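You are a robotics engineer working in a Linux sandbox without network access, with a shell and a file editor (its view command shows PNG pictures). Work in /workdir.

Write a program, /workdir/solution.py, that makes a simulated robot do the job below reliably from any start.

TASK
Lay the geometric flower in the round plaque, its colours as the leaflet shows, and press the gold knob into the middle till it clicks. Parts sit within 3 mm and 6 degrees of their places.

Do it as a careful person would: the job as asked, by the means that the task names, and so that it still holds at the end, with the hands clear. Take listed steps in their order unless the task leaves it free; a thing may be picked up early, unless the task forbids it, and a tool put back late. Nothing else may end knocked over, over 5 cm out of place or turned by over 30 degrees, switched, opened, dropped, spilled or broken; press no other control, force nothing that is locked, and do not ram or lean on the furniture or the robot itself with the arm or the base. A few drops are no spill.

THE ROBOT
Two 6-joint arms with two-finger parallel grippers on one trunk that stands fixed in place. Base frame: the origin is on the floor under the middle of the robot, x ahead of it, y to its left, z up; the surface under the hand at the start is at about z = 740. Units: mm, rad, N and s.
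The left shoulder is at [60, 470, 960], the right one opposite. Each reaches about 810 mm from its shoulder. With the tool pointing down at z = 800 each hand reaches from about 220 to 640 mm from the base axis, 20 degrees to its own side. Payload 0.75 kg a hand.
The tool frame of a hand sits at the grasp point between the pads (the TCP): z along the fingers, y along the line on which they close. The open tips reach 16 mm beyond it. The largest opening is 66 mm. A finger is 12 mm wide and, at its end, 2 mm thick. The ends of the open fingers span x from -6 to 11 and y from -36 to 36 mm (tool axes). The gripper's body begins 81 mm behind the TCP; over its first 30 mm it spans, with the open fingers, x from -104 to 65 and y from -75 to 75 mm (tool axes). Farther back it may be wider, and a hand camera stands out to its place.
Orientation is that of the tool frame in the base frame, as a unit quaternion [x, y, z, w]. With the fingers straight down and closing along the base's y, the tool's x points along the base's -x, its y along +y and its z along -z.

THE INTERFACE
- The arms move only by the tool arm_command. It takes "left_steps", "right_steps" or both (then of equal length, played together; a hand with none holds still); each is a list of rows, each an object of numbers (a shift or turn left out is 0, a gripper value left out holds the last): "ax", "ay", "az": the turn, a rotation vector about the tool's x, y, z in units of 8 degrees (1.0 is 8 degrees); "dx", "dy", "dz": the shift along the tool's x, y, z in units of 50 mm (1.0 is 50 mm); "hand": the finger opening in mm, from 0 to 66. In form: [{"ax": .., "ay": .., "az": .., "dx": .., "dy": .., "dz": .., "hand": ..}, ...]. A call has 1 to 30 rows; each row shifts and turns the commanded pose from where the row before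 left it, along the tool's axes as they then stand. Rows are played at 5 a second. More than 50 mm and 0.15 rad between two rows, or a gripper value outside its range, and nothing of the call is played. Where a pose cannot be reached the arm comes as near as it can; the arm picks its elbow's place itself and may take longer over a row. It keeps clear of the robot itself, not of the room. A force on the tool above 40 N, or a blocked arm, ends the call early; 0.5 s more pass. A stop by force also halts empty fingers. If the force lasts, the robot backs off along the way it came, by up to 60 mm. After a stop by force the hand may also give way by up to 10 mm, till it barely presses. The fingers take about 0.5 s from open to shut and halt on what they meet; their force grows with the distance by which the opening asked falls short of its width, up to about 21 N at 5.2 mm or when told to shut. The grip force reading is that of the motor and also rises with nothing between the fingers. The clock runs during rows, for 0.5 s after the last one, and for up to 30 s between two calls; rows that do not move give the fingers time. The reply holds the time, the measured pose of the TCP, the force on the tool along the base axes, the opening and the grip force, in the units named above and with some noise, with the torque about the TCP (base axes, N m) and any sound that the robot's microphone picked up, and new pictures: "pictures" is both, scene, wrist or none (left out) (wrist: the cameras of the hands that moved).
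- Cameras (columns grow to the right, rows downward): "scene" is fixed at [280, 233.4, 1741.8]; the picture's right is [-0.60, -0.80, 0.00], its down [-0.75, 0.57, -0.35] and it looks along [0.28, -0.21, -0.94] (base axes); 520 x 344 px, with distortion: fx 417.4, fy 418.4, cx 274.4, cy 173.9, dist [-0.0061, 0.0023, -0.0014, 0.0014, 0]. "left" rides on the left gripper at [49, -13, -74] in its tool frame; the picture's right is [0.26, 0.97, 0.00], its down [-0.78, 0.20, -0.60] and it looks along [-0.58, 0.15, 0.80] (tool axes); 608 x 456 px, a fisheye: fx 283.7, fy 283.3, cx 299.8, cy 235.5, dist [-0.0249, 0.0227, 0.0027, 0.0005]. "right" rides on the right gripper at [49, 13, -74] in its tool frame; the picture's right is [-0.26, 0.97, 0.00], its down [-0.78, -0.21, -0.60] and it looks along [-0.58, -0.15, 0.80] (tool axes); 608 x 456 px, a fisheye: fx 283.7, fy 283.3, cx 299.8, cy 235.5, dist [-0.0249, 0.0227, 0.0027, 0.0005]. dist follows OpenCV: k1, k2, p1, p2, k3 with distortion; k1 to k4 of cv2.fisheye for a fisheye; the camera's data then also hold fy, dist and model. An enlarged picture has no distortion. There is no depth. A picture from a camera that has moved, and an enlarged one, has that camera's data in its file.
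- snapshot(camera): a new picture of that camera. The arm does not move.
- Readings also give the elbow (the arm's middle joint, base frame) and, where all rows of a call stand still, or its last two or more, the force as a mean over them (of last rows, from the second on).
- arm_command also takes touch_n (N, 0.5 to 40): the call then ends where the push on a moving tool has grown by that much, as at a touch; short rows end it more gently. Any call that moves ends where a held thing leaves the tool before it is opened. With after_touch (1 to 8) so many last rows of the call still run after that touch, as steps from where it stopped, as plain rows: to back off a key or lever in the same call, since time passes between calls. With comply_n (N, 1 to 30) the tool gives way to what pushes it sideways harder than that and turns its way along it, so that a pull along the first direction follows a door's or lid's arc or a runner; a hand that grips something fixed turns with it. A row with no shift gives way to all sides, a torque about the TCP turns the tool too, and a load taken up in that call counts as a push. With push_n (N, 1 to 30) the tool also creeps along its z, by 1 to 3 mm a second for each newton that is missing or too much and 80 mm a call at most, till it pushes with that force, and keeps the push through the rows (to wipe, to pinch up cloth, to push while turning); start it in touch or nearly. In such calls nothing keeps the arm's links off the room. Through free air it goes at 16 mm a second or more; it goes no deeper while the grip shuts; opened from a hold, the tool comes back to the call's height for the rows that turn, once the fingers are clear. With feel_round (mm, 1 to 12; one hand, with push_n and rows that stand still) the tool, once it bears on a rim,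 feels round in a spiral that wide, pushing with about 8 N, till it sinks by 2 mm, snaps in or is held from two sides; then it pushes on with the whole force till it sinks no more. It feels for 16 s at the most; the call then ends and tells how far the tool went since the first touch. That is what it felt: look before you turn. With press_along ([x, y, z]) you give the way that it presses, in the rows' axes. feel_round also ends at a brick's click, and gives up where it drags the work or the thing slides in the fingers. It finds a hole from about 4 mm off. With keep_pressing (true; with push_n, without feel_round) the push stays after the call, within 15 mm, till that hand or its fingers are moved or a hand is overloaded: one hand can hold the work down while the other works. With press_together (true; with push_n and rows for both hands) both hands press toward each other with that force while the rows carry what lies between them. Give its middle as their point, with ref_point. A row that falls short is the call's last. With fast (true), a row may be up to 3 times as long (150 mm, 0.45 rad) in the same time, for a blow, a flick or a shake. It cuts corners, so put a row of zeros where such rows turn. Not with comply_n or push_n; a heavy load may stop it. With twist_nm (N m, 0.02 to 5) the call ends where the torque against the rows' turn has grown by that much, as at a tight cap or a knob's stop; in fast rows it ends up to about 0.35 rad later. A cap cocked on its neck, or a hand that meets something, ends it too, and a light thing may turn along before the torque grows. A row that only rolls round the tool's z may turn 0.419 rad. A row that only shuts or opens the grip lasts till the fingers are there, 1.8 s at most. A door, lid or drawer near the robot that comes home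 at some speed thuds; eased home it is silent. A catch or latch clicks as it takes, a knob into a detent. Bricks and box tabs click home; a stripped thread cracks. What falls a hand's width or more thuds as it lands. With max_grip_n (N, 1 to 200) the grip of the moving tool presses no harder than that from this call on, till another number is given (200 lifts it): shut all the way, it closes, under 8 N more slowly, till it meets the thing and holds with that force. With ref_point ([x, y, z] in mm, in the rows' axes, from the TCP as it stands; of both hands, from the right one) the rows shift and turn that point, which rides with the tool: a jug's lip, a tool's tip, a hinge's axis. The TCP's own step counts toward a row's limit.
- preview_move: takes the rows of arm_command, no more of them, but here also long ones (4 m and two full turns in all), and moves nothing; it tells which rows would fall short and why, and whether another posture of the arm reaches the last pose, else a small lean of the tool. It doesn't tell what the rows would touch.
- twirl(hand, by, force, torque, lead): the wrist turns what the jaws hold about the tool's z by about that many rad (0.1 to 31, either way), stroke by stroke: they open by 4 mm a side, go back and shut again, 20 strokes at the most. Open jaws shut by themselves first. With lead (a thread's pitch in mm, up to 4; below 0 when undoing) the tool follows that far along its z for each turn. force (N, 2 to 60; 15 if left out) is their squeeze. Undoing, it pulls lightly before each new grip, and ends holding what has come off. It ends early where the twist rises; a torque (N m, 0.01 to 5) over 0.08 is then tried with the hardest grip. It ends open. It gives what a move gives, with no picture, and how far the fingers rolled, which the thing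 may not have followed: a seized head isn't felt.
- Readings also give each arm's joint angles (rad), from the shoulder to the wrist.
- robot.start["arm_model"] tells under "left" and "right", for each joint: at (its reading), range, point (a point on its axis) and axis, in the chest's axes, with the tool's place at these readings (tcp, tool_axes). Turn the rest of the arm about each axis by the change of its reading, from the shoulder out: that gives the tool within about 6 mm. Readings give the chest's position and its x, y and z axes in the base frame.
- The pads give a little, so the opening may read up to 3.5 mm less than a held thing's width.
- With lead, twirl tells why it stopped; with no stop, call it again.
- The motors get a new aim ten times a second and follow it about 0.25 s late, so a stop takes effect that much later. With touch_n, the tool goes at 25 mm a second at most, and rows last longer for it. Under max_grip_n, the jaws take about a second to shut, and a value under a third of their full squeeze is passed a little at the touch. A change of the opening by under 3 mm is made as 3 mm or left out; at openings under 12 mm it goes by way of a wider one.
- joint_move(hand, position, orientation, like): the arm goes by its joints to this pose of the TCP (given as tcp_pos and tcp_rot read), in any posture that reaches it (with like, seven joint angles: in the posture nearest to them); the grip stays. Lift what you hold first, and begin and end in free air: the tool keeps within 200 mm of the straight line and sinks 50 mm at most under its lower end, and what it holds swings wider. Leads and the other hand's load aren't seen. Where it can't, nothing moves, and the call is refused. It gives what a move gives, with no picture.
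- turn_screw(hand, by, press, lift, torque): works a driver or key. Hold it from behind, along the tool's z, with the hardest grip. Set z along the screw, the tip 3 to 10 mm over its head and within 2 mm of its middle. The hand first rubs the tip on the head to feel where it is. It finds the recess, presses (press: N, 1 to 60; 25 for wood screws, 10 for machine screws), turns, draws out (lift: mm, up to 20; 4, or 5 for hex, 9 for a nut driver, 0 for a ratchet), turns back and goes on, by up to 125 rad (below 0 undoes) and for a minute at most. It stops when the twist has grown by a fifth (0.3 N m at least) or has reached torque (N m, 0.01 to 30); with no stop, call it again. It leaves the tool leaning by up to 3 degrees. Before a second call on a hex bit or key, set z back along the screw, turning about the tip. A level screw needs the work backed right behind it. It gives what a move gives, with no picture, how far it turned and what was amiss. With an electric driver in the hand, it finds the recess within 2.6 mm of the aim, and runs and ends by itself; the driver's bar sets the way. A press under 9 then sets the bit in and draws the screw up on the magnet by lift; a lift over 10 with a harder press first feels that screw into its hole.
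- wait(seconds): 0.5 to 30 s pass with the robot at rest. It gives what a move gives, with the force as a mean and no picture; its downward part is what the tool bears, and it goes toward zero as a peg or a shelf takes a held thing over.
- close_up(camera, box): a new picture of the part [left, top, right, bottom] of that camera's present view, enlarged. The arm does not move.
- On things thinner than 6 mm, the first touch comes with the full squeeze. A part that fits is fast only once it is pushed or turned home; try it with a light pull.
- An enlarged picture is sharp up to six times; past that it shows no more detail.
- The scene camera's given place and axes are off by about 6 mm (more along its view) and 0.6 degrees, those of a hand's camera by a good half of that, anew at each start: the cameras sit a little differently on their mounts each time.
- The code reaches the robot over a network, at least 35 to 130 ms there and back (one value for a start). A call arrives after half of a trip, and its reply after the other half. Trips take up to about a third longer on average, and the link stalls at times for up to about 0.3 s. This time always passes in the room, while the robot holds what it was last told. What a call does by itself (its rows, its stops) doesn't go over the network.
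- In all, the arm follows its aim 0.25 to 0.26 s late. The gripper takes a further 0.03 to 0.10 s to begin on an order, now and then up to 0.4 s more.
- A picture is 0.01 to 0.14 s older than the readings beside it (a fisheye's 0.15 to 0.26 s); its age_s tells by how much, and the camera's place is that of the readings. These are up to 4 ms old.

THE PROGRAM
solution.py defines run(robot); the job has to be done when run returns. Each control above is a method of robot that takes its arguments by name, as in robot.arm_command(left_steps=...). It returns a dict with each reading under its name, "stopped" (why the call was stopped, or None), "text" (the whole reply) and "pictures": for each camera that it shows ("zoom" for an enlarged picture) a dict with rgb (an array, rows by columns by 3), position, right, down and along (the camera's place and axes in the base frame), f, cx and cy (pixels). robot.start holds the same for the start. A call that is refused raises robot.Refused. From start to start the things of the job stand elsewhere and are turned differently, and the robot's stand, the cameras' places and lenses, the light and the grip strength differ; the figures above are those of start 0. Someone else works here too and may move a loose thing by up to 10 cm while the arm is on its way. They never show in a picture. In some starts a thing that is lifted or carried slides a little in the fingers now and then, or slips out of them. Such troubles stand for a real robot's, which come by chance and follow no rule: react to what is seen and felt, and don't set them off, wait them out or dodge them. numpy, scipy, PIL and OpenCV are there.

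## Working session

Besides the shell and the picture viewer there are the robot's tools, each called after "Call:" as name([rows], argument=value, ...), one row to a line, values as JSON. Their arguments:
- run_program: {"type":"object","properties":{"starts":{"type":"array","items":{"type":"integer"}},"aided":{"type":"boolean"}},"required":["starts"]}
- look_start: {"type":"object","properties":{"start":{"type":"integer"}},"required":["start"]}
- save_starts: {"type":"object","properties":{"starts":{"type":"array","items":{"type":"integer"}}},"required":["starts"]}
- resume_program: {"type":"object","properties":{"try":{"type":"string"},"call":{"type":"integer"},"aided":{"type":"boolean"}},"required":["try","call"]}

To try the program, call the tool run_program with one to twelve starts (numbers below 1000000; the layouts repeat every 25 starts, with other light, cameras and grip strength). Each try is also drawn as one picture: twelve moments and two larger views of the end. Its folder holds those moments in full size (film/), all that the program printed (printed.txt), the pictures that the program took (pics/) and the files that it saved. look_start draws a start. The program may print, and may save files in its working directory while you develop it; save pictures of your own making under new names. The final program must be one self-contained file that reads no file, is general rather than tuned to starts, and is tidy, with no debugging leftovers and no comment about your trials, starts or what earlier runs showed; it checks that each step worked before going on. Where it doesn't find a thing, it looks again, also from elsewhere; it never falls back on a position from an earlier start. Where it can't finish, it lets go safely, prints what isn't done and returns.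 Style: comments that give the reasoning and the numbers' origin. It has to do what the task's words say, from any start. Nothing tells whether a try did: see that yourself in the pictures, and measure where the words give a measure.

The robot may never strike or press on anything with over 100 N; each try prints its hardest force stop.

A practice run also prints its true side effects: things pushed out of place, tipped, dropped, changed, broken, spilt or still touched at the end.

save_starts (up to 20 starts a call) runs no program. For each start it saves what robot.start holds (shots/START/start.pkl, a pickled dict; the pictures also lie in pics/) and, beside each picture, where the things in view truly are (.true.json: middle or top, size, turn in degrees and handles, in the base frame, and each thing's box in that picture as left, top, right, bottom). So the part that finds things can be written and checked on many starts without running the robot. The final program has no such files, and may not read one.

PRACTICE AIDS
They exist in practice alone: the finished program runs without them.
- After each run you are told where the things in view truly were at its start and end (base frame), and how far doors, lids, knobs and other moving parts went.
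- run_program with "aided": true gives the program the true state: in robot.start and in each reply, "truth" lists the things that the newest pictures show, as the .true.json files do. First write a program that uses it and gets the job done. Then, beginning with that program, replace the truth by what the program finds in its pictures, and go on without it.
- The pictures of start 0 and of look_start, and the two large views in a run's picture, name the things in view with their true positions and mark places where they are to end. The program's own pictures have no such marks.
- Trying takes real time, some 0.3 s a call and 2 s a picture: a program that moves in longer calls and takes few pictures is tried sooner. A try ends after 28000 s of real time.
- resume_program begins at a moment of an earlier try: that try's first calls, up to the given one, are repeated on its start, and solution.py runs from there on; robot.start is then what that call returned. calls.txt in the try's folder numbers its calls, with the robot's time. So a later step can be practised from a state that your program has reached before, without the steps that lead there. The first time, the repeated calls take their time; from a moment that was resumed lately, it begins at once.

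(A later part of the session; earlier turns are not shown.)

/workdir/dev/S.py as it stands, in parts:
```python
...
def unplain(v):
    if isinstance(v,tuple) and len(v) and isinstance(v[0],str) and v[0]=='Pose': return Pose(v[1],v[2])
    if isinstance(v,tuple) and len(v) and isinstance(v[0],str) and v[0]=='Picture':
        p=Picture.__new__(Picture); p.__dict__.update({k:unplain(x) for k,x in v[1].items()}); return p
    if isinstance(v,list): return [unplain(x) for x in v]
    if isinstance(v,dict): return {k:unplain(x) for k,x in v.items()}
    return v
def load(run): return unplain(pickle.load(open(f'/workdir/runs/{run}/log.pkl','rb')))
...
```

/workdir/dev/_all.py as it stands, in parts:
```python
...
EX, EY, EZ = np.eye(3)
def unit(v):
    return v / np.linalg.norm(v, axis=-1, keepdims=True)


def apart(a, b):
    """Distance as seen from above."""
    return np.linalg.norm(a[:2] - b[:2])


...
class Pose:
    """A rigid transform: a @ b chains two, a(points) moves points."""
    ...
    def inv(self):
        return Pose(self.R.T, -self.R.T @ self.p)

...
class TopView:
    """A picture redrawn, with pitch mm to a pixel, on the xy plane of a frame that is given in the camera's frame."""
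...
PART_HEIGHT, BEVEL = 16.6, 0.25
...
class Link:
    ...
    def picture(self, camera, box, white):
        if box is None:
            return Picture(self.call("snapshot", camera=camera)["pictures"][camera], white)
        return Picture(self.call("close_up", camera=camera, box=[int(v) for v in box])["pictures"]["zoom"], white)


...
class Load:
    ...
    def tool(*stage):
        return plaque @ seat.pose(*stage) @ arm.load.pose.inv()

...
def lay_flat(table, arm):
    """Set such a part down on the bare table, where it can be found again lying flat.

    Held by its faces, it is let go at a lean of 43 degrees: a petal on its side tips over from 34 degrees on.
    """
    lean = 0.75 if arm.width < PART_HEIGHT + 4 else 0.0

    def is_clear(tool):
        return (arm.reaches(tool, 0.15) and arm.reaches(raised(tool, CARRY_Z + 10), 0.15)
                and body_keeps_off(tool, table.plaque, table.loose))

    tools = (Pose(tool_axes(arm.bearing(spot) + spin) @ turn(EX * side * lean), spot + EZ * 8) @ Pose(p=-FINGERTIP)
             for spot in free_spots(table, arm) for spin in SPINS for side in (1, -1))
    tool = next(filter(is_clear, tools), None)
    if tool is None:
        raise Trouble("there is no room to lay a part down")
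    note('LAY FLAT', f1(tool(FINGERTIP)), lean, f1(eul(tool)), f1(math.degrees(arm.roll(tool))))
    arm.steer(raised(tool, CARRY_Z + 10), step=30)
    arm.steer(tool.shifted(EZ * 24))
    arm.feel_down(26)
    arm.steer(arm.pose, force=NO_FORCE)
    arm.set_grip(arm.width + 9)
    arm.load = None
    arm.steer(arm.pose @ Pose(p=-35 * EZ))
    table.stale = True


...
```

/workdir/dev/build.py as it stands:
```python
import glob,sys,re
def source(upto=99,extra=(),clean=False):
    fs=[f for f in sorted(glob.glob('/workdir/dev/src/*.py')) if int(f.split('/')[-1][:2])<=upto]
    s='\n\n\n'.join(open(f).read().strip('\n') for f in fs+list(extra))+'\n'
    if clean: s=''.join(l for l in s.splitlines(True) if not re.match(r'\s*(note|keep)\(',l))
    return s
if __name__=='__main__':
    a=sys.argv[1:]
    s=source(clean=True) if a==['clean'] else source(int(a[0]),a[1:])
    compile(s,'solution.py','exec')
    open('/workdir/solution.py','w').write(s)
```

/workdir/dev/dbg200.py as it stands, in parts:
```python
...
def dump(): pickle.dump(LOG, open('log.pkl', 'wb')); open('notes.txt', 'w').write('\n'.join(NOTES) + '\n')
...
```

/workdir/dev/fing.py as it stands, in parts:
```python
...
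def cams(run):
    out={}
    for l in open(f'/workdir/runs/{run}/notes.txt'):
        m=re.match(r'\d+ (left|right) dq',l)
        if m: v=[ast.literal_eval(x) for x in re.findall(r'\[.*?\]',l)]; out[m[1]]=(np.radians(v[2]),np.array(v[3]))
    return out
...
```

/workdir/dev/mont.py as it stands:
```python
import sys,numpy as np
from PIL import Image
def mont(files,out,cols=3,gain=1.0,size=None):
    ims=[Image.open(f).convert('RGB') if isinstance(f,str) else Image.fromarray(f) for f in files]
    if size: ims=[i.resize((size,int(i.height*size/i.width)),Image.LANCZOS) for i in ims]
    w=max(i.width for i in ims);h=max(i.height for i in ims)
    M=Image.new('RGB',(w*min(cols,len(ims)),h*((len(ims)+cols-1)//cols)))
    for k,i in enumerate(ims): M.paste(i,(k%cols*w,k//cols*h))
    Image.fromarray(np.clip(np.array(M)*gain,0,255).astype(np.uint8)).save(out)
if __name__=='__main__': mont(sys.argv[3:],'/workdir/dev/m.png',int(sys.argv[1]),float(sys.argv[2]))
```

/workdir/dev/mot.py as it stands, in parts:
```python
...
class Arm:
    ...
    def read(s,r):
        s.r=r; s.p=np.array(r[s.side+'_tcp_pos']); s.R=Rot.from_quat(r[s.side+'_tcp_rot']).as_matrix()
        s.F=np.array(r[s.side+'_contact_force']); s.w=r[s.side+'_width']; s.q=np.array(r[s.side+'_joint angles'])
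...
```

```bash
cd /workdir/dev/src; cat 50_arm.py; cat 65_grasp.py
```

```text
# ---------------------------------------------------------------- The arms

class Trouble(Exception):
    """A step did not go as planned."""


# A fit to a picture that shows something quite different can end in a numeric error; that is one more failed look.
FAULTS = (Trouble, ArithmeticError, LookupError, ValueError, cv2.error)


class Link:
    """The robot's controls, with an ear on every reply."""

    def __init__(self, robot):
        self.robot, self.start, self.clicks = robot, robot.start, 0

    def call(self, control, **arguments):
        try:
            reply = getattr(self.robot, control)(**arguments)
        except self.robot.Refused as refusal:
            raise Trouble(f"the robot refused a call: {refusal}") from refusal
        self.clicks += len(re.findall(r"heard:.*(?:snap|click)", reply["text"]))
        return reply

    def picture(self, camera, box, white):
        if box is None:
            return Picture(self.call("snapshot", camera=camera)["pictures"][camera], white)
        return Picture(self.call("close_up", camera=camera, box=[int(v) for v in box])["pictures"]["zoom"], white)


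POINTING_DOWN = np.diag([-1.0, 1.0, -1.0])
FINGERTIP = np.array([0.0, 0.0, 16.0])
# Outer points of the hand in the tool's frame, from its data: the fingers' rails, the camera, the box opposite
# to it, and the wrist.
GRIPPER_BODY = np.array([(x, y * side, z) for side in (-1, 1) for x, y, z in (
    (25, 75, -81), (-25, 75, -81), (65, 25, -74), (-104, 30, -100), (40, 40, -160), (-40, 40, -160))])
# The robot keeps its hands off its own stand, whose upper front edge lies at this x and z. It does so as if a hand
# were these balls (x, y, z, radius): fingertips, fingers, rails, camera, box, wrist. They match preview_move to 8 mm.
STAND_EDGE = np.array([163.0, 824.0])
HAND_BALLS = np.array([(x, y * side, z, radius) for side in (-1, 1) for x, y, z, radius in (
    (2, 32, -2, 32), (0, 35, -47, 49), (0, 54, -87, 43), (64, 9, -79, 18), (-100, 16, -111, 29), (0, 9, -165, 49))])
# N mm per rad of each joint. At the tool they make 2.3 N/mm upward, 1 N/mm outward and only 0.3 N/mm sideways.
STIFFNESS = 1e3 * np.array([80, 330, 300, 30, 115, 30])
NO_FORCE = np.zeros(3)


def tip_corners(opening):
    """The corners of the fingers' ends in the tool's frame, from its data. A leaning hand touches with one of them."""
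    return FINGERTIP + [(x, side * (opening / 2 + 2), 0) for x in (-6, 11) for side in (-1, 1)]


def stand_room(tool):
    """How far the hand is from the robot's stand."""
    beyond = np.maximum(0, tool(HAND_BALLS[:, :3])[:, ::2] - STAND_EDGE)
    return (np.linalg.norm(beyond, axis=1) - HAND_BALLS[:, 3]).min()


def tool_axes(yaw, fingers=-EZ):
    """Tool orientation with the fingers along a vector and the camera looking toward yaw."""
    return swing(-EZ, fingers) @ turn(EZ * yaw) @ POINTING_DOWN


def tool_yaw(R):
    return heading(-(swing(R[:, 2], -EZ) @ R)[:, 0])


class Arm:
    """One arm, with three poses of its tool: the aim that it was sent, the reading, and the true pose.

    The reading differs from the aim by the joints' sag and friction, which steer makes up for. The true pose
    differs from the reading by errors: six joint offsets and a shift, then the camera's turn and shift on its mount.
    """

    def __init__(self, link, side):
        self.link, self.side = link, side
        start = link.start
        model = start["arm_model"][side]
        points = np.array(model["point"])
        self.shoulder = points[1] + start["chest position"]
        self.sign = np.sign(self.shoulder[1])
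        self.upper, self.fore, self.hand = np.linalg.norm(np.diff([*points[[1, 3, 5]], model["tcp"]], axis=0), axis=1)
        upper_arm = unit(points[3] - points[1])
        self.lowest_elbow = math.asin(upper_arm[2]) - (model["range"][1][1] - model["at"][1])
        self.errors = np.zeros(15)
        self.white = self.load = None
        self.take(start)
        # slack tells, from -1 to 1, where in its band of friction each joint stands.
        self.aim, self.slack, self.sag = self.read, np.zeros(6), np.zeros(6)
        self.mount = self.read.inv() @ Picture(start["pictures"][side]).pose

    def take(self, reply):
        self.read = Pose(Rotation.from_quat(reply[self.side + "_tcp_rot"]).as_matrix(), reply[self.side + "_tcp_pos"])
        self.width = reply[self.side + "_width"]
        self.force = np.array(reply[self.side + "_contact_force"])
        self.angles = reply[self.side + "_joint angles"]

    def wrist(self, pose):
        return pose.p - self.hand * pose.R[:, 2]

    def stretch(self, pose):
        return np.linalg.norm(self.wrist(pose) - self.shoulder)

    def bearing(self, point):
        return heading(np.asarray(point)[:2] - self.shoulder[:2])

    def roll(self, pose):
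        return wrap(tool_yaw(pose.R) - self.bearing(self.wrist(pose)))

    def joints(self, pose):
        """A point and the direction of each joint's axis, with the elbow up."""
        wrist = self.wrist(pose)
        span = self.stretch(pose)
        out = (wrist - self.shoulder) / span
        across = unit(np.cross(EZ, out))
        along = min((span ** 2 + self.upper ** 2 - self.fore ** 2) / (2 * span), self.upper - 1)
        elbow = self.shoulder + along * out + math.sqrt(self.upper ** 2 - along ** 2) * np.cross(out, across)
        forearm, fingers = unit(wrist - elbow), pose.R[:, 2]
        return [(self.shoulder, EZ), (self.shoulder, across), (elbow, across),
                (wrist, forearm), (wrist, unit(np.cross(forearm, fingers))), (wrist, fingers)]

    def reaches(self, pose, margin):
        """Whether the joints can bring the tool to this true pose; margin is an angle left to their stops."""
        read = self.reading(pose)
        if self.stretch(read) > self.upper + self.fore - 8 - 200 * margin or abs(self.roll(read)) > 2.9 - 3 * margin:
            return False
        # The robot goes by the reading, but it is the true hand that would touch.
        if min(stand_room(read), stand_room(pose)) < 4 + 200 * margin:
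            return False
        _, (_, across), (elbow, _), (_, forearm), (_, wrist_axis), (_, fingers) = self.joints(read)
        bend = math.atan2(np.cross(forearm, fingers) @ across, forearm @ fingers)
        spin = heading(wrist_axis @ read.R[:, [1, 0]])
        # With the fingers in line with the forearm, two of the wrist's joints fall together.
        if not 0.2 + margin < bend < 2.0 or abs(spin) > 3.0 - 3 * margin:
            return False
        return math.asin((elbow[2] - self.shoulder[2]) / self.upper) > self.lowest_elbow + 0.01 + margin

    def reaching(self, point, yaw, margin, least=0.0):
        """A tool pose at this point that leans outward no more than it has to; yaw None looks outward."""
        out = self.bearing(point)
        for lean in np.arange(least, 0.8, 0.035):
            fingers = math.sin(lean) * level(out) - math.cos(lean) * EZ
            pose = Pose(tool_axes(out if yaw is None else yaw, fingers), point)
            if self.reaches(pose, margin):
                return pose
        raise Trouble(f"a place is beyond the {self.side} arm's reach")

    def short_of(self, point):
        """The point, moved to where a hand can still turn freely to look: not too far out, and off the stand."""
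        point = point - level(self.bearing(point)) * max(0, apart(point, self.shoulder) - 705)
        return point + EX * max(0, 280 - point[0])

    def tips_at(self, point, yaw, margin):
        """The same, with the fingertips at the point."""
        pose = self.reaching(point + EZ * FINGERTIP[2], yaw, margin + 0.01)
        return pose.shifted(point - pose(FINGERTIP))

    def jacobian(self, read):
        return np.array([np.r_[np.cross(axis, read.p - point), axis] for point, axis in self.joints(read)]).T

    def joint_changes(self, start, end):
        """How far each joint turns from a pose to one nearby."""
        return np.linalg.solve(self.jacobian(start), np.r_[end.p - start.p, turn_vector(end.R @ start.R.T)])

    def bent(self, read, angles):
        """The pose after each joint has turned by a small angle."""
        fix = Pose()
        for (point, axis), angle in zip(self.joints(read), angles):
            R = turn(axis * angle)
            fix = fix @ Pose(R, point - R @ point)
        return fix @ read

    def dead_band(self, read):
        """How far each joint trails its aim by friction; at the shoulder this grows with the arm's leverage."""
        return np.array([0.002, 2.8e-5 * apart(read.p, self.shoulder), 0.005, 0.002, 0.002, 0.002])

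    def true(self, read, errors=None):
        errors = self.errors if errors is None else errors
        return self.bent(read, errors[:6]).shifted(errors[6:9])

    def reading(self, pose):
        read = pose
        for _ in range(3):
            read = read @ self.true(read).inv() @ pose
        return read

    def camera_mount(self, errors):
        return Pose(turn(errors[9:12]) @ self.mount.R, self.mount.p + errors[12:15])

    @property
    def pose(self):
        return self.true(self.read)

    @property
    def lag(self):
        return self.read.p - self.aim.p

    @property
    def rests(self):
        """Whether something bears the hand; in free air, friction shows as no more than 7 N upward."""
        return self.force[2] > 9

    def route(self, start, end, step):
        """Poses on a straight line; the roll is blended against the arm's plane, so never through its stop.

        Where the rolling hand would come within 15 mm of the stand, and nearer than at both ends, the line bows away.
        """
        roll = self.roll(start)
        rolled = self.roll(end) - roll
        lean = turn_vector(swing(start.R[:, 2], end.R[:, 2]))
        swung = wrap(self.bearing(self.wrist(end)) - self.bearing(self.wrist(start))) + rolled
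        count = math.ceil(max(1, np.linalg.norm(end.p - start.p) / step, math.hypot(swung, *lean) / 0.115))
        poses, room = [], min(15, stand_room(start), stand_room(end))
        for s in np.arange(1, count + 1) / count:
            p, fingers = start.p + s * (end.p - start.p), turn(s * lean) @ start.R[:, 2]
            pose = Pose(tool_axes(self.bearing(p - self.hand * fingers) + roll + s * rolled, fingers), p)
            poses.append(pose.shifted((EX + EZ) * max(0, room - stand_room(pose))))
        return poses

    def rows(self, aims):
        """Rows of arm_command that lead through these aims, one a row unless that passes 50 mm or 0.15 rad."""
        rows, last = [], self.aim
        for aim in aims:
            step = last.inv() @ aim
            spin = turn_vector(step.R)
            parts = math.ceil(max(1, np.linalg.norm(spin) / 0.145, np.linalg.norm(step.p) / 48))
            for k in range(parts):
                values = np.r_[turn(-spin * k / parts) @ step.p / 50, np.degrees(spin) / 8] / parts
                rows.append(dict(zip(("dx", "dy", "dz", "ax", "ay", "az"), map(float, values))))
            last = aim
        return rows

    def move(self, pose, step=35, grip=None, rest=0):
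        """Send the aim to a pose, for moves in free air where a centimetre does not matter."""
        play({self: self.route(self.aim, self.reading(pose), step)}, grip, rest)
        if rest:
            self.learn_sag(1)

    def steer(self, *poses, force=None, step=8, grip=None):
        """Bring the tool itself, not just its aim, through these poses; force is what it shall push with there.

        The force comes from the joints' own give, so the tool moves on by force / stiffness if nothing holds it.
        """
        reads, aims, slack = [self.read], [], self.slack
        for pose in poses:
            reads += self.route(reads[-1], self.reading(pose), step)
        for last, read in zip(reads, reads[1:]):
            # A joint that has to turn by more than a milliradian is dragged to the far side of its band.
            slack = np.clip(slack - self.joint_changes(last, read) / 0.001, -1, 1)
            bend = 0 if force is None else self.jacobian(read)[:3].T @ force / STIFFNESS
            aims.append(self.bent(read, bend - self.sag - slack * self.dead_band(read)))
        play({self: aims}, grip, rest=3)
        keep('steer', side=self.side, goal=reads[-1], start=reads[0], read=self.read, aim=self.aim, force=force, stretch=self.stretch(reads[-1]), F=self.force)
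        if force is None and not self.rests:
            self.learn_sag(0.6)

    def reset_aim(self, aim):
        """Set the aim to a known pose nearby, in free air, with a move by the joints.

        Rows only add to the aim, and what a row falls short by, told or not, would stay in it for good.
        """
        note('RESET', self.side, f1(self.lag))
        self.take(self.link.call("joint_move", hand=self.side, position=aim.p.tolist(), like=list(self.angles),
                                 orientation=Rotation.from_matrix(aim.R).as_quat().tolist()))
        self.aim, self.sag = aim, np.zeros(6)
        note('reset', self.side, f1(self.lag))

    def learn_sag(self, weight):
        """In free air, what friction does not explain of the lag is sag; 0.05 rad is more than any payload makes."""
        sag = self.joint_changes(self.aim, self.read) - self.slack * self.dead_band(self.read)
        self.sag += weight * (sag / max(1, abs(sag).max() / 0.05) - self.sag)

    @property
    def adrift(self):
        """Whether the sag stays near that limit: the aim is then not where it is taken to be."""
        return abs(self.sag).max() > 0.04

    def feel_down(self, most):
        """After a move downward, go on down till the hand stops following; False if it met nothing.

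        The arm gives by 1 mm for 2.3 N, so steps of 4 mm end with a push of 6 to 15 N.
        A hand that is held back with less than 4 N only sticks in its joints' friction.
        """
        for _ in range(math.ceil(most / 4)):
            height = self.read.p[2]
            play({self: [self.aim.shifted(-4 * EZ)]}, rest=3)
            note('feel', f1(height - self.read.p[2]), f1(self.force))
            if height - self.read.p[2] < 1.5 and self.force[2] > 4:
                return True
        return False

    def set_grip(self, width):
        play({self: []}, min(66, width), rest=2)

    def clasp(self):
        """Shut the fingers with 5 N, then with full force: at once, that would shoot away a part that they miss."""
        for force in (5, 200):
            play({self: []}, 0, rest=2, max_grip_n=force)

    def look(self, box=None):
        """A picture of the hand's camera; its pose is the true one as far as it is known."""
        picture = self.link.picture(self.side, box, self.white)
        picture.read = picture.pose @ self.mount.inv()
        picture.tool = self.true(picture.read)
        picture.pose = picture.tool @ self.camera_mount(self.errors)
        return picture


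def play(moves, grip=None, rest=0, may_retreat=True, **options):
    """Send one arm or both through their aims; rest rows of standing still let them catch up."""
    rows = {arm: arm.rows(aims) for arm, aims in moves.items()}
    count = max(map(len, rows.values())) + rest
    for arm_rows in rows.values():
        arm_rows += [{"dx": 0.0} for _ in range(count - len(arm_rows))]
        if grip is not None:
            arm_rows[0]["hand"] = float(grip)
    link, lags = next(iter(moves)).link, {arm: arm.lag for arm in moves}
    for k in range(0, count, 30):
        reply = link.call("arm_command", **{arm.side + "_steps": rows[arm][k:k + 30] for arm in moves}, **options)
        for arm in moves:
            arm.take(reply)
        if reply["stopped"] or "out of reach" in reply["text"]:
            # A stop sets the aim to where the hand is. A row that falls short leaves it about as far ahead as before.
            for arm in moves:
                arm.aim = arm.read if reply["stopped"] else arm.read.shifted(-lags[arm])
            if may_retreat and len(moves) == 1 and not reply["stopped"]:
                # At a joint's stop the least correction would fall short again, so the hand is drawn back off it.
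                backward = {arm: [arm.aim @ Pose(p=-EZ * way) for way in (12, 24)] for arm in moves}
                play(backward, rest=2, may_retreat=False)
            raise Trouble(reply["stopped"] or "a hand fell short of its way")
    for arm, aims in moves.items():
        for aim in aims:
            arm.slack = np.clip(arm.slack - arm.joint_changes(arm.aim, aim) / arm.dead_band(aim), -1, 1)
            arm.aim = aim
# ---------------------------------------------------------------- Ways to take a part and to put it in

# The fingertips end this far over a part's bottom, so they stay 3.5 mm over the plaque when it is in its pocket.
TIP_HEIGHT = POCKET_DEPTH + 3.5
PAD = tip_corners(0).mean(0) - 5 * EZ  # the middle of what a pad then covers of the part, in the tool's frame
# Points of an open finger, from its pad outward: it tapers from 9 mm to 3 mm over its last 26 mm.
FINGER = np.array([(x, y, z) for x in (-7, 2, 11) for z, thick in ((16, 3), (8, 5), (0, 7), (-10, 9))
                   for y in (0, thick)], float)
DISC = Kind("plaque", None, regular(PLAQUE_RADIUS, 48), 48, PLAQUE_HEIGHT)  # as it stands in the fingers' way


def grasp_pose(flip, pitch):
    """The tool in a part's frame: pads in the middle of its flats, leaning along its length.

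    A lean lowers a corner of the fingertips. They rise to make up for it, up to 3.5 mm under the part's top.
    """
    R = turn(EY * pitch) @ tool_axes(flip)
    dip = ((FINGERTIP - tip_corners(0)) @ R[2]).max()
    return Pose(R, [-R[0] @ PAD, 0, min(TIP_HEIGHT + dip, PART_HEIGHT - 3.5) - R[2] @ FINGERTIP])


def fingers_height(hold):
    """How far the fingertips' lowest corner is over a held part's bottom, and so how deep the part can be set."""
    return hold(tip_corners(0))[:, 2].min()


class Grasp:
    """A way to take a part: the tool in the part's frame as it comes, and once the pads have squared the part.

    twist and roll are what the pads have to square; gap is the room beside each open finger.
    The cost is 0 for an upright, square grasp with 8 mm of room, and about 3 for one that is just tolerable.
    """

    def __init__(self, kind, flip, pitch, yaw, twist, roll, gap):
        self.key, self.lengthwise = (flip, pitch), yaw != 0 and not kind.round
        square = grasp_pose(flip, pitch)
        # A pointed end that misses the pad shoots the part away, so the pads reach 4 mm past the points.
        turned = Pose(turn(EZ * yaw)) @ square @ Pose(p=4 * EZ * self.lengthwise)
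        self.hold = square if kind.round else turned
        self.can_seat = not self.lengthwise and fingers_height(square) > POCKET_DEPTH + 1
        extent = (lifted(kind.outline) @ turn(EZ * (yaw + twist)))[:, 1]
        self.opening = min(66.0, np.ptp(extent) + 2 * gap)
        middle = level(yaw + twist + math.pi / 2) * (extent.max() + extent.min()) / 2
        R = turn(EZ * (yaw + twist)) @ turn(EX * roll) @ square.R
        self.approach = Pose(R, turned(FINGERTIP) + middle - R @ FINGERTIP)
        self.cost = 3 * pitch ** 2 + 4 * abs(twist) + 7 * abs(roll) + 0.15 * (8 - gap)
        self.cost += self.lengthwise * (3 + 10 * abs(twist))


@functools.lru_cache(maxsize=None)
def all_grasps(kind):
    """Cheapest first. A petal turns square between closing pads from 20 degrees off.

    Its pointed ends give no such hold: taken lengthwise, it is only carried to a better place. Lengthwise and
    askew it may turn in the pads, which is the last resort for one that lies against the plaque's rim.
    """
    flips, pitches = (0, math.pi), np.radians(np.arange(-56, 57, 4))
    if kind is KNOB:
        # The camera is kept 25 degrees or more off the knob's axis, so that the rim shows how it is held.
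        ways, flips, pitches = [(yaw, 0, 0) for yaw in np.arange(18) * math.pi / 9], (0,), pitches[pitches < 0.1]
    else:
        ways = ([(0, twist, roll) for twist in (0, -0.17, 0.17, -0.35, 0.35) for roll in (0, -0.17, 0.17)]
                + [(math.pi / 2, 0, roll) for roll in (0, -0.12, 0.12)]
                + [(math.pi / 2, twist, 0) for twist in (-0.17, 0.17, -0.35, 0.35)])
    choices = itertools.product(flips, pitches, ways, (8, 4.5))
    return sorted((Grasp(kind, flip, pitch, *way, gap) for flip, pitch, way, gap in choices), key=lambda g: g.cost)


def body_is_clear(tool, top):
    return tool(GRIPPER_BODY)[:, 2].min() > top


def body_keeps_off(tool, plaque, parts):
    """Whether the hand's body, where it is too low to pass over them, stays beside the plaque and these parts."""
    body = tool(GRIPPER_BODY)
    return all(apart(point, plaque.p) > PLAQUE_RADIUS + 30 and all(apart(point, pose.p) > 60 for _, pose in parts)
               for point in body[body[:, 2] < PLAQUE_Z + 20])


def finger_room(tool, opening, parts):
    """Least sideways distance between the open fingers and these parts."""
    points = tool(np.vstack([(FINGER + [0, opening / 2, 0]) * [1, side, 1] for side in (-1, 1)]))
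    room = 99.0
    for kind, pose in parts:
        local = pose.inv()(points)
        local = local[local[:, 2] < kind.height + 4]
        room = ((local[:, None, :2] - kind.outline) * kind.normals).sum(2).max(1).min(initial=room)
    return room


class Seat:
    """A part's way into a pocket: pointed end first, like a foot into a shoe. nose is that end's side of x.

    The pocket leaves 0.5 mm a side, and the arm comes to rest about 1 mm from where it is sent. But held
    back by 4 mm, a dipped point has over 2 mm of room a side; pushed forward, it is centred by the pocket's
    corner, and as the part comes level its sides follow.
    """

    def __init__(self, kind, index, yaw, nose):
        self.index, self.nose = index, nose
        self.place = POCKETS[index][1] @ Pose.flat(0, 0, 0, yaw)
        self.length = (kind.outline[:, 0] * nose).max()
        # With the point 4.5 mm deep, the part's widest place then meets the rim.
        self.tilt = min(0.15, 4.5 / (self.length + 5))
        self.back = 3.0 if kind.round else 4.0

    def pose(self, tilt, back, depth):
        """The part in the plaque's frame, with these shares of the tilt and the way back, and its point so deep."""
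        point = [self.nose * (self.length - self.back * back), 0, -depth]
        tipped = Pose(turn(EY * self.nose * self.tilt * tilt), point)
        return self.place @ tipped @ Pose(p=[-self.nose * self.length, 0, 0])


def all_seats(kind, index):
    """The knob may go in at each sixth of a turn: the fingers then stand between the petals' points."""
    if kind.turns == 1:
        return [Seat(kind, index, 0, -1)]
    turns = 6 if kind is KNOB else 2
    return [Seat(kind, index, k * 2 * math.pi / turns, nose) for k in range(turns) for nose in (-1, 1)]


def strain(arm, tool):
    """The cost of a nearly straight elbow, with which the arm follows its aim badly."""
    return 0.02 * max(0, arm.stretch(tool) - 570)


def best_seat(arm, plaque, seats, hold):
    """The seat that a part, held like this, can be brought into with the hand most upright; or None."""
    best, least = None, math.inf
    for seat in seats:
        tools = [plaque @ seat.pose(*stage) @ hold for stage in ((1, 1, 3), (0, 0, POCKET_DEPTH))]
        cost = max(math.pi - tool.tilt + strain(arm, tool) for tool in tools) + 0.05 * abs(arm.roll(tools[1]))
        if cost < least and all(body_is_clear(tool, PLAQUE_Z + 20) and arm.reaches(tool, 0.06) for tool in tools):
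            best, least = seat, cost
    return best


def choose_grasp(arm, kind, pose, others, plaque, seats, botched):
    """The cheapest grasp, whether it leads straight into a seat (else the part is laid down nearer), and its cost.

    botched are the tool poses of grasps that failed. After two alike, the fingers close along another line.
    """
    leads, best = {}, (None, False, 99.0)
    neighbours = [(other, place) for other, place in others if apart(place.p, pose.p) < 90]
    disc = [(DISC, plaque.shifted(-EZ * PLAQUE_HEIGHT))] if apart(pose.p, plaque.p) > PLAQUE_RADIUS else []
    for grasp in all_grasps(kind):
        if grasp.cost >= best[2]:
            break
        tool = pose @ grasp.approach
        if not (body_is_clear(tool, BOARD_Z + 7) and arm.reaches(tool, 0.01)):
            continue
        # The last 15 mm of reach take the shoulder near its stop, or the hand's body below the parts' tops.
        easy = body_is_clear(tool, TABLE_Z + 28) and arm.reaches(tool, 0.03)
        if not body_keeps_off(tool, plaque, [] if easy else others):
            continue
        if grasp.can_seat and grasp.key not in leads:
            leads[grasp.key] = best_seat(arm, plaque, seats, grasp.hold) is not None
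        direct = grasp.can_seat and leads[grasp.key]
        # A finger that comes too near nudges a part aside, but comes to rest on the heavy plaque.
        squeeze = sum(weight * max(0, 4 - finger_room(tool, grasp.opening, things))
                      for weight, things in ((0.6, neighbours), (1.5, disc)))
        alike = sum(apart(tool.p, old.p) < SAME_PLACE and abs(tool.R[:, 1] @ old.R[:, 1]) > 0.85 for old in botched)
        cost = grasp.cost + 3 * (not direct) + 3 * (not easy) + strain(arm, tool) + squeeze + 3.5 * alike
        if cost < best[2]:
            best = grasp, direct, cost
    return best
```

```bash
cd /workdir/dev; cat > t1.py <<'E'
from S import *
import re
ims=[]
for run in ['029_start19','030_start30','033_start66','041_start107','054_start133','065_start158']:
    notes=open(f'/workdir/runs/{run}/notes.txt').read().split('\n')
    L=load(run)
    for i,l in enumerate(notes):
        if 'LAY FLAT' in l:
            n=int(l.split()[0]); spot=np.array(eval(l[l.index('['):l.index(']')+1]))
            ask=[x for x in notes[:i] if 'ASKEW' in x][-1]; name=' '.join(ask.split()[2:4])
            f=[e for e in L if e['tag']=='find' and e['n']>n and e['name']==name and e['best'] is not None and apart(e['best'].p,spot)<60]
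            if not f: print(run,n,name,'none'); continue
            h=[e for e in L if e['tag']=='held' and e['n']>f[0]['n']][0]
            p=[e for e in L if e['tag']=='patch' and e['n']<=n][-1]
            print(run,n,name,h['n'],h['name'])
            ims+= [p['pics'][1].rgb[60:360,150:450].repeat(2,0).repeat(2,1), h['pic'].rgb]
mont(ims,'m.png',4,1.3,450)
E
python3 t1.py
```

```text
029_start19 257 teal petal 341 teal petal
029_start19 467 blue petal 500 blue petal
030_start30 204 yellow petal 238 yellow petal
033_start66 492 green petal 525 green petal
041_start107 521 blue petal 601 blue petal
054_start133 495 blue petal 547 blue petal
065_start158 412 teal petal 448 teal petal
```

View /workdir/dev/m.png

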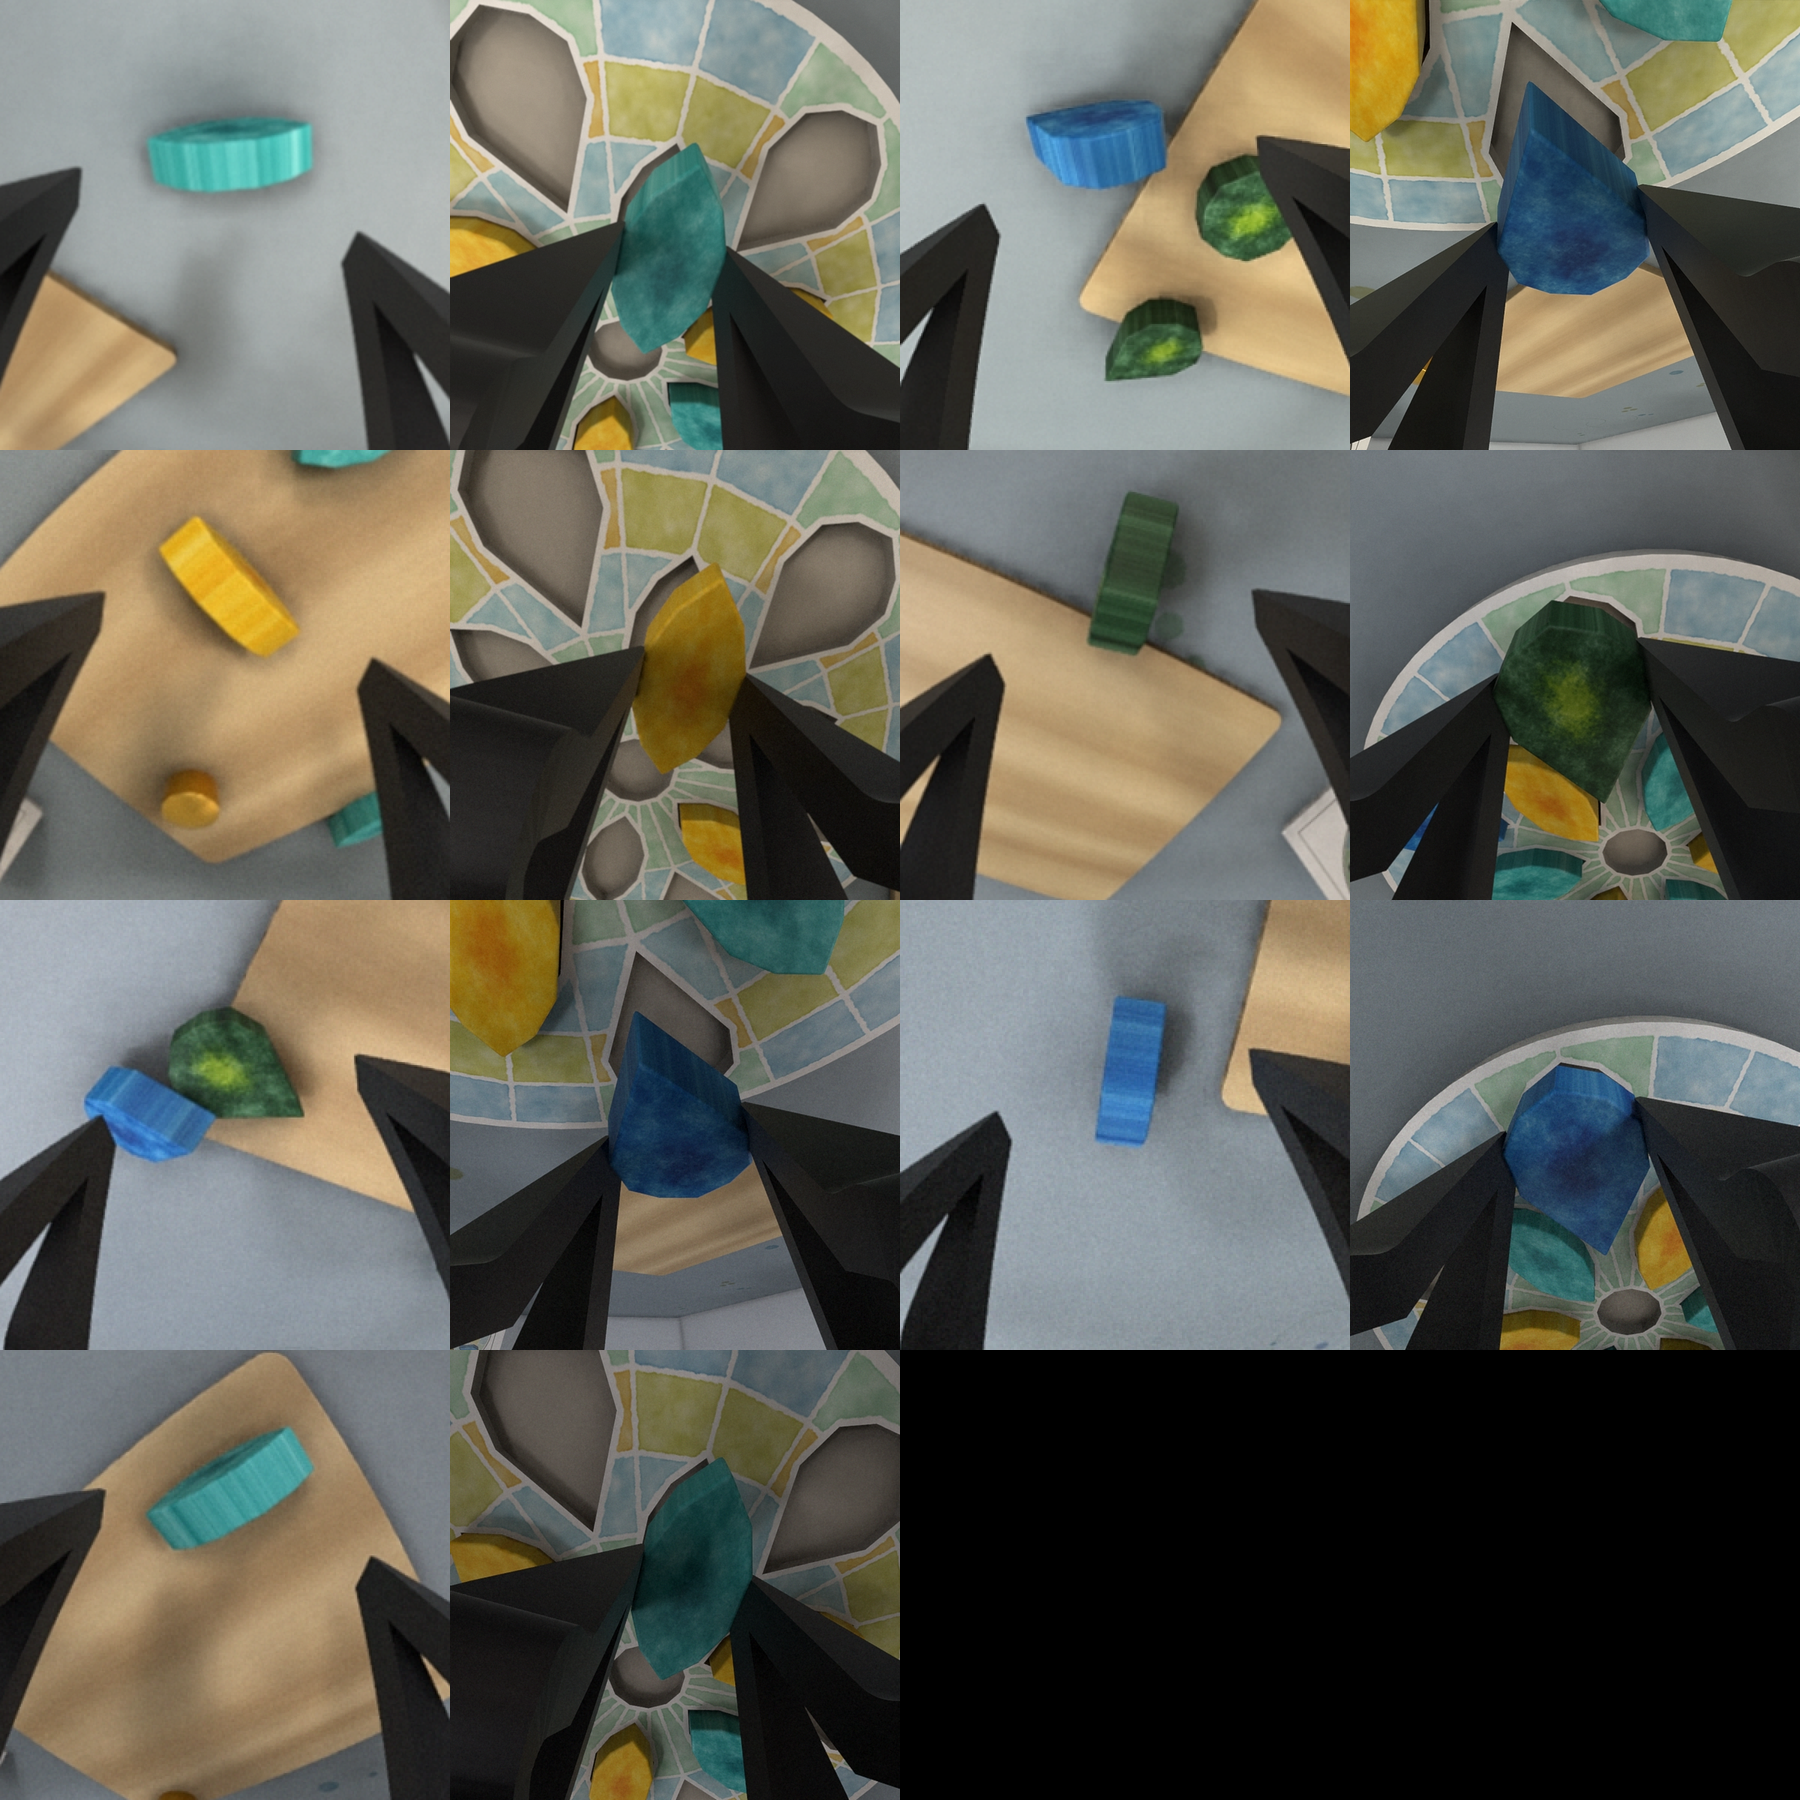

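```bash
cd /workdir/dev; cat > t2.py <<'E'
from S import *
from multiprocessing import Pool
def one(f):
    try: L=pickle.load(open(f,'rb'))
    except Exception as e: return []
    return [dict(e,run=f.split('/')[-2]) for e in L if e['tag']=='held' and e.get('name')=='gold knob']
if __name__=='__main__':
    with Pool(6) as p: R=sum(p.map(one,sorted(glob.glob('/workdir/runs/*/log.pkl'))),[])
    pickle.dump(R,open('knobheld.pkl','wb')); print(len(R), len({r['run'] for r in R}))
E
time python3 t2.py; nproc; free -g | head -2
```

```text
2
               total        used        free      shared  buff/cache   available
Mem:               3           0           0           0           3           3multiprocessing.pool.RemoteTraceback: 
"""
Traceback (most recent call last):
  File "/workdir/dev/t2.py", line 6, in one
    return [dict(e,run=f.split('/')[-2]) for e in L if e['tag']=='held' and e.get('name')=='gold knob']
                                                       ~^^^^^^^
TypeError: tuple indices must be integers or slices, not str
"""

The above exception was the direct cause of the following exception:

Traceback (most recent call last):
  File "/workdir/dev/t2.py", line 8, in <module>
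    with Pool(6) as p: R=sum(p.map(one,sorted(glob.glob('/workdir/runs/*/log.pkl'))),[])
                             ~~~~~^^^^^^^^^^^^^^^^^^^^^^^^^^^^^^^^^^^^^^^^^^^^^^^^^^
TypeError: tuple indices must be integers or slices, not str

real	0m4.838s
user	0m2.746s
sys	0m4.360s
```

```bash
cd /workdir/dev; sed -i "s/if e\['tag'\]=='held'/if isinstance(e,dict) and e.get('tag')=='held'/; s/Pool(6)/Pool(2)/" t2.py; time python3 t2.py
cat > t3.py <<'E'
from S import *
R=unplain(pickle.load(open('knobheld.pkl','rb')))
def shade(picture,pose,r=9.0):
    view=TopView(picture,picture.pose.inv()@picture.tool@pose@Pose(p=EZ*PART_HEIGHT),(-16,16),(-16,16),0.25)
    face=np.log(cv2.GaussianBlur(view.rgb[...,0],(0,0),3)+5)[np.linalg.norm(view.xy,axis=2)<r]
    return face.std(), view.rgb.astype(np.uint8)
out=[]
for e in R:
    if 'held' not in e or 'share' not in e or not hasattr(e['pic'],'tool'): continue
    pose=e['held'] if e['share']>0.5 else e['expected']
    s,im=shade(e['pic'],pose)
    out.append((s,e['run'],e['n'],e['share'],im))
out.sort(key=lambda o:o[0]); print(len(out))
for o in out[:30]: print(round(float(o[0]),3),*o[1:3],round(o[3],2))
print(np.percentile([o[0] for o in out],[5,25,50,75,95]))
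mont([o[4] for o in out[:30]]+[o[4] for o in out[30::15]],'m.png',10,1.5)
E
python3 t3.py
```

```text
515 143
512
0.012 029_start10 665 0.8
0.012 029_start10 676 0.82
0.012 029_start10 652 0.84
0.012 029_start10 655 0.82
0.013 029_start10 668 0.78
0.013 029_start10 679 0.8
0.015 029_start19 952 0.85
0.017 029_start19 955 0.87
0.026 029_start19 1024 0.9
0.029 029_start10 1041 0.83
0.031 029_start19 1027 0.86
0.033 029_start10 908 0.87
0.034 029_start10 1044 0.83
0.034 029_start10 1032 0.83
0.035 029_start10 920 0.87
0.036 029_start10 911 0.87
0.037 029_start10 900 0.83
0.038 029_start10 1029 0.82
0.038 029_start10 923 0.87
0.04 029_start10 896 0.87
0.053 054_start121 501 0.77
0.055 048_start74 496 0.73
0.057 075_start176 759 0.83
0.058 048_start74 520 0.73
0.058 029_start19 907 0.88
0.058 048_start74 511 0.68
0.06 029_start19 799 0.83
0.06 048_start74 523 0.68
0.061 048_start74 508 0.72
0.061 054_start121 490 0.79
[0.06 0.11 0.23 0.3  0.41]
real	0m5.636s
user	0m2.626s
sys	0m3.795s
```

View /workdir/dev/m.png

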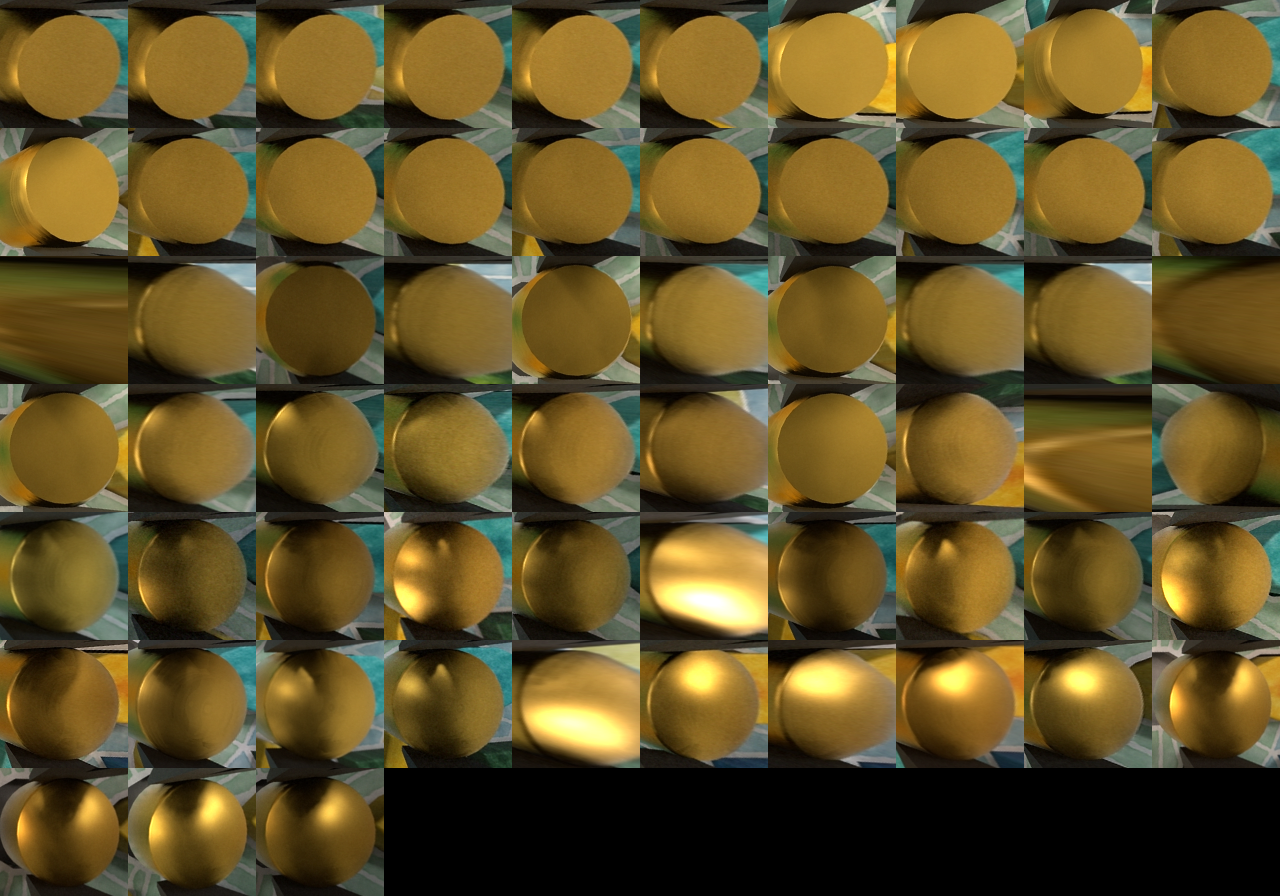

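```bash
cd /workdir/dev; cat > t3.py <<'E'
from S import *
R=unplain(pickle.load(open('knobheld.pkl','rb')))
def shade(picture,pose,r):
    view=TopView(picture,picture.pose.inv()@picture.tool@pose@Pose(p=EZ*PART_HEIGHT),(-16,16),(-16,16),0.25)
    m=np.linalg.norm(view.xy,axis=2)<r
    face=np.log(cv2.GaussianBlur(view.rgb[...,0],(0,0),2)+5)[m]
    A=np.c_[view.xy[m],np.ones(m.sum())]
    res=face-A@np.linalg.lstsq(A,face,rcond=None)[0]
    return res.std(), np.median(abs(res)), face.std(), view.rgb.astype(np.uint8)
out=[]
for e in R:
    if 'held' not in e or 'share' not in e or not hasattr(e['pic'],'tool'): continue
    pose=e['held'] if e['share']>0.5 else e['expected']
    eye=(e['pic'].tool@pose).inv()(e['pic'].pose.p)-EZ*PART_HEIGHT
    ang=math.degrees(math.acos(unit(eye)[2]))
    a=shade(e['pic'],pose,10); b=shade(e['pic'],pose,11.5)
    out.append((a[0],a[1],b[0],b[1],e['run'],e['n'],e['share'],ang,a[3]))
out.sort(key=lambda o:o[1])
for o in out[:70]: print(np.round(o[:4],3).tolist(),*o[4:6],round(o[6],2),round(o[7]))
print([ (o[5],round(float(o[1]),3)) for o in out if o[4] in ('075_start176','029_start19','029_start10') and o[1]>out[69][1]])
mont([o[-1] for o in out[:70]],'m.png',10,1.5)
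E
python3 t3.py
```

```text
[0.009, 0.006, 0.046, 0.009] 029_start10 679 0.8 54
[0.009, 0.006, 0.035, 0.007] 029_start10 655 0.82 55
[0.01, 0.006, 0.045, 0.008] 029_start10 668 0.78 54
[0.012, 0.006, 0.016, 0.007] 029_start19 952 0.85 48
[0.013, 0.007, 0.017, 0.008] 029_start19 955 0.87 48
[0.011, 0.007, 0.046, 0.011] 029_start10 676 0.82 54
[0.011, 0.008, 0.042, 0.008] 029_start10 652 0.84 55
[0.012, 0.009, 0.036, 0.01] 029_start10 665 0.8 54
[0.02, 0.013, 0.026, 0.018] 029_start10 1041 0.83 44
[0.019, 0.014, 0.026, 0.017] 029_start10 1032 0.83 44
[0.02, 0.014, 0.027, 0.017] 029_start10 1044 0.83 44
[0.034, 0.015, 0.088, 0.022] 029_start19 1024 0.9 35
[0.02, 0.015, 0.026, 0.019] 029_start10 1029 0.82 44
[0.037, 0.019, 0.084, 0.025] 029_start19 1027 0.86 36
[0.045, 0.02, 0.109, 0.049] 020_start10 716 0.67 12
[0.034, 0.02, 0.047, 0.027] 029_start19 860 0.82 38
[0.037, 0.02, 0.048, 0.03] 029_start10 722 0.85 34
[0.036, 0.021, 0.047, 0.031] 029_start10 713 0.83 33
[0.032, 0.021, 0.046, 0.031] 029_start19 757 0.81 33
[0.033, 0.021, 0.047, 0.031] 029_start19 766 0.85 34
[0.037, 0.022, 0.069, 0.037] 048_start74 508 0.72 73
[0.033, 0.022, 0.047, 0.031] 029_start19 775 0.83 33
[0.039, 0.022, 0.072, 0.038] 048_start74 523 0.68 73
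[0.039, 0.022, 0.072, 0.039] 048_start74 499 0.65 73
[0.036, 0.022, 0.047, 0.03] 029_start10 704 0.85 32
[0.039, 0.022, 0.071, 0.037] 048_start74 511 0.68 72
[0.034, 0.023, 0.046, 0.03] 029_start10 896 0.87 47
[0.038, 0.023, 0.048, 0.032] 029_start10 725 0.86 32
[0.038, 0.023, 0.072, 0.039] 048_start74 520 0.73 73
[0.034, 0.023, 0.045, 0.031] 029_start10 923 0.87 46
[0.034, 0.023, 0.045, 0.031] 029_start10 911 0.87 47
[0.038, 0.023, 0.05, 0.031] 029_start19 857 0.85 38
[0.038, 0.023, 0.048, 0.032] 029_start10 716 0.9 34
[0.041, 0.024, 0.075, 0.043] 048_start74 496 0.73 72
[0.034, 0.024, 0.049, 0.034] 029_start19 754 0.8 34
[0.034, 0.024, 0.044, 0.031] 029_start10 920 0.87 47
[0.035, 0.024, 0.046, 0.032] 029_start10 900 0.83 48
[0.035, 0.024, 0.049, 0.035] 029_start19 763 0.86 34
[0.034, 0.024, 0.045, 0.033] 029_start10 908 0.87 47
[0.038, 0.024, 0.049, 0.033] 029_start10 707 0.9 34
[0.036, 0.026, 0.05, 0.036] 029_start19 772 0.81 34
[0.048, 0.026, 0.096, 0.042] 050_start94 468 0.82 64
[0.049, 0.026, 0.097, 0.043] 050_start94 480 0.79 64
[0.047, 0.026, 0.061, 0.036] 029_start19 917 0.88 27
[0.052, 0.026, 0.101, 0.045] 050_start94 471 0.77 64
[0.051, 0.027, 0.1, 0.045] 050_start94 483 0.8 64
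[0.043, 0.027, 0.059, 0.039] 029_start19 914 0.9 27
[0.051, 0.028, 0.099, 0.046] 050_start94 458 0.77 64
[0.05, 0.028, 0.099, 0.045] 050_start94 455 0.77 64
[0.041, 0.028, 0.056, 0.038] 029_start10 1103 0.88 33
[0.046, 0.028, 0.061, 0.038] 075_start176 756 0.84 31
[0.043, 0.028, 0.058, 0.04] 075_start176 936 0.83 42
[0.046, 0.028, 0.061, 0.037] 075_start176 759 0.83 27
[0.043, 0.028, 0.058, 0.04] 075_start176 934 0.86 42
[0.044, 0.029, 0.06, 0.04] 075_start176 931 0.81 42
[0.044, 0.03, 0.065, 0.046] 048_start71 472 0.8 63
[0.062, 0.03, 0.116, 0.052] 050_start88 488 0.87 59
[0.063, 0.031, 0.118, 0.055] 050_start88 500 0.89 59
[0.062, 0.032, 0.119, 0.058] 045_start69 467 0.69 63
[0.062, 0.032, 0.116, 0.056] 050_start88 511 0.89 59
[0.047, 0.032, 0.077, 0.05] 030_start44 470 0.89 60
[0.055, 0.033, 0.07, 0.041] 029_start19 993 0.84 26
[0.065, 0.033, 0.119, 0.058] 050_start88 503 0.89 59
[0.052, 0.033, 0.066, 0.042] 029_start19 904 0.89 24
[0.046, 0.033, 0.069, 0.051] 048_start71 475 0.72 63
[0.066, 0.033, 0.121, 0.059] 050_start88 492 0.9 59
[0.05, 0.034, 0.063, 0.041] 029_start10 1096 0.96 23
[0.068, 0.034, 0.122, 0.061] 050_start88 514 0.89 59
[0.045, 0.034, 0.059, 0.044] 020_start10 783 0.71 32
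[0.048, 0.034, 0.061, 0.047] 020_start10 773 0.63 32
[(1072, 0.034), (907, 0.035), (990, 0.036), (1069, 0.036), (980, 0.036), (796, 0.037), (696, 0.037), (700, 0.038), (793, 0.039), (617, 0.039), (1093, 0.039), (798, 0.04), (799, 0.04), (801, 0.041), (977, 0.041), (621, 0.041), (1106, 0.042), (896, 0.042), (893, 0.044), (796, 0.045), (1105, 0.051), (1101, 0.063), (690, 0.084)]
```

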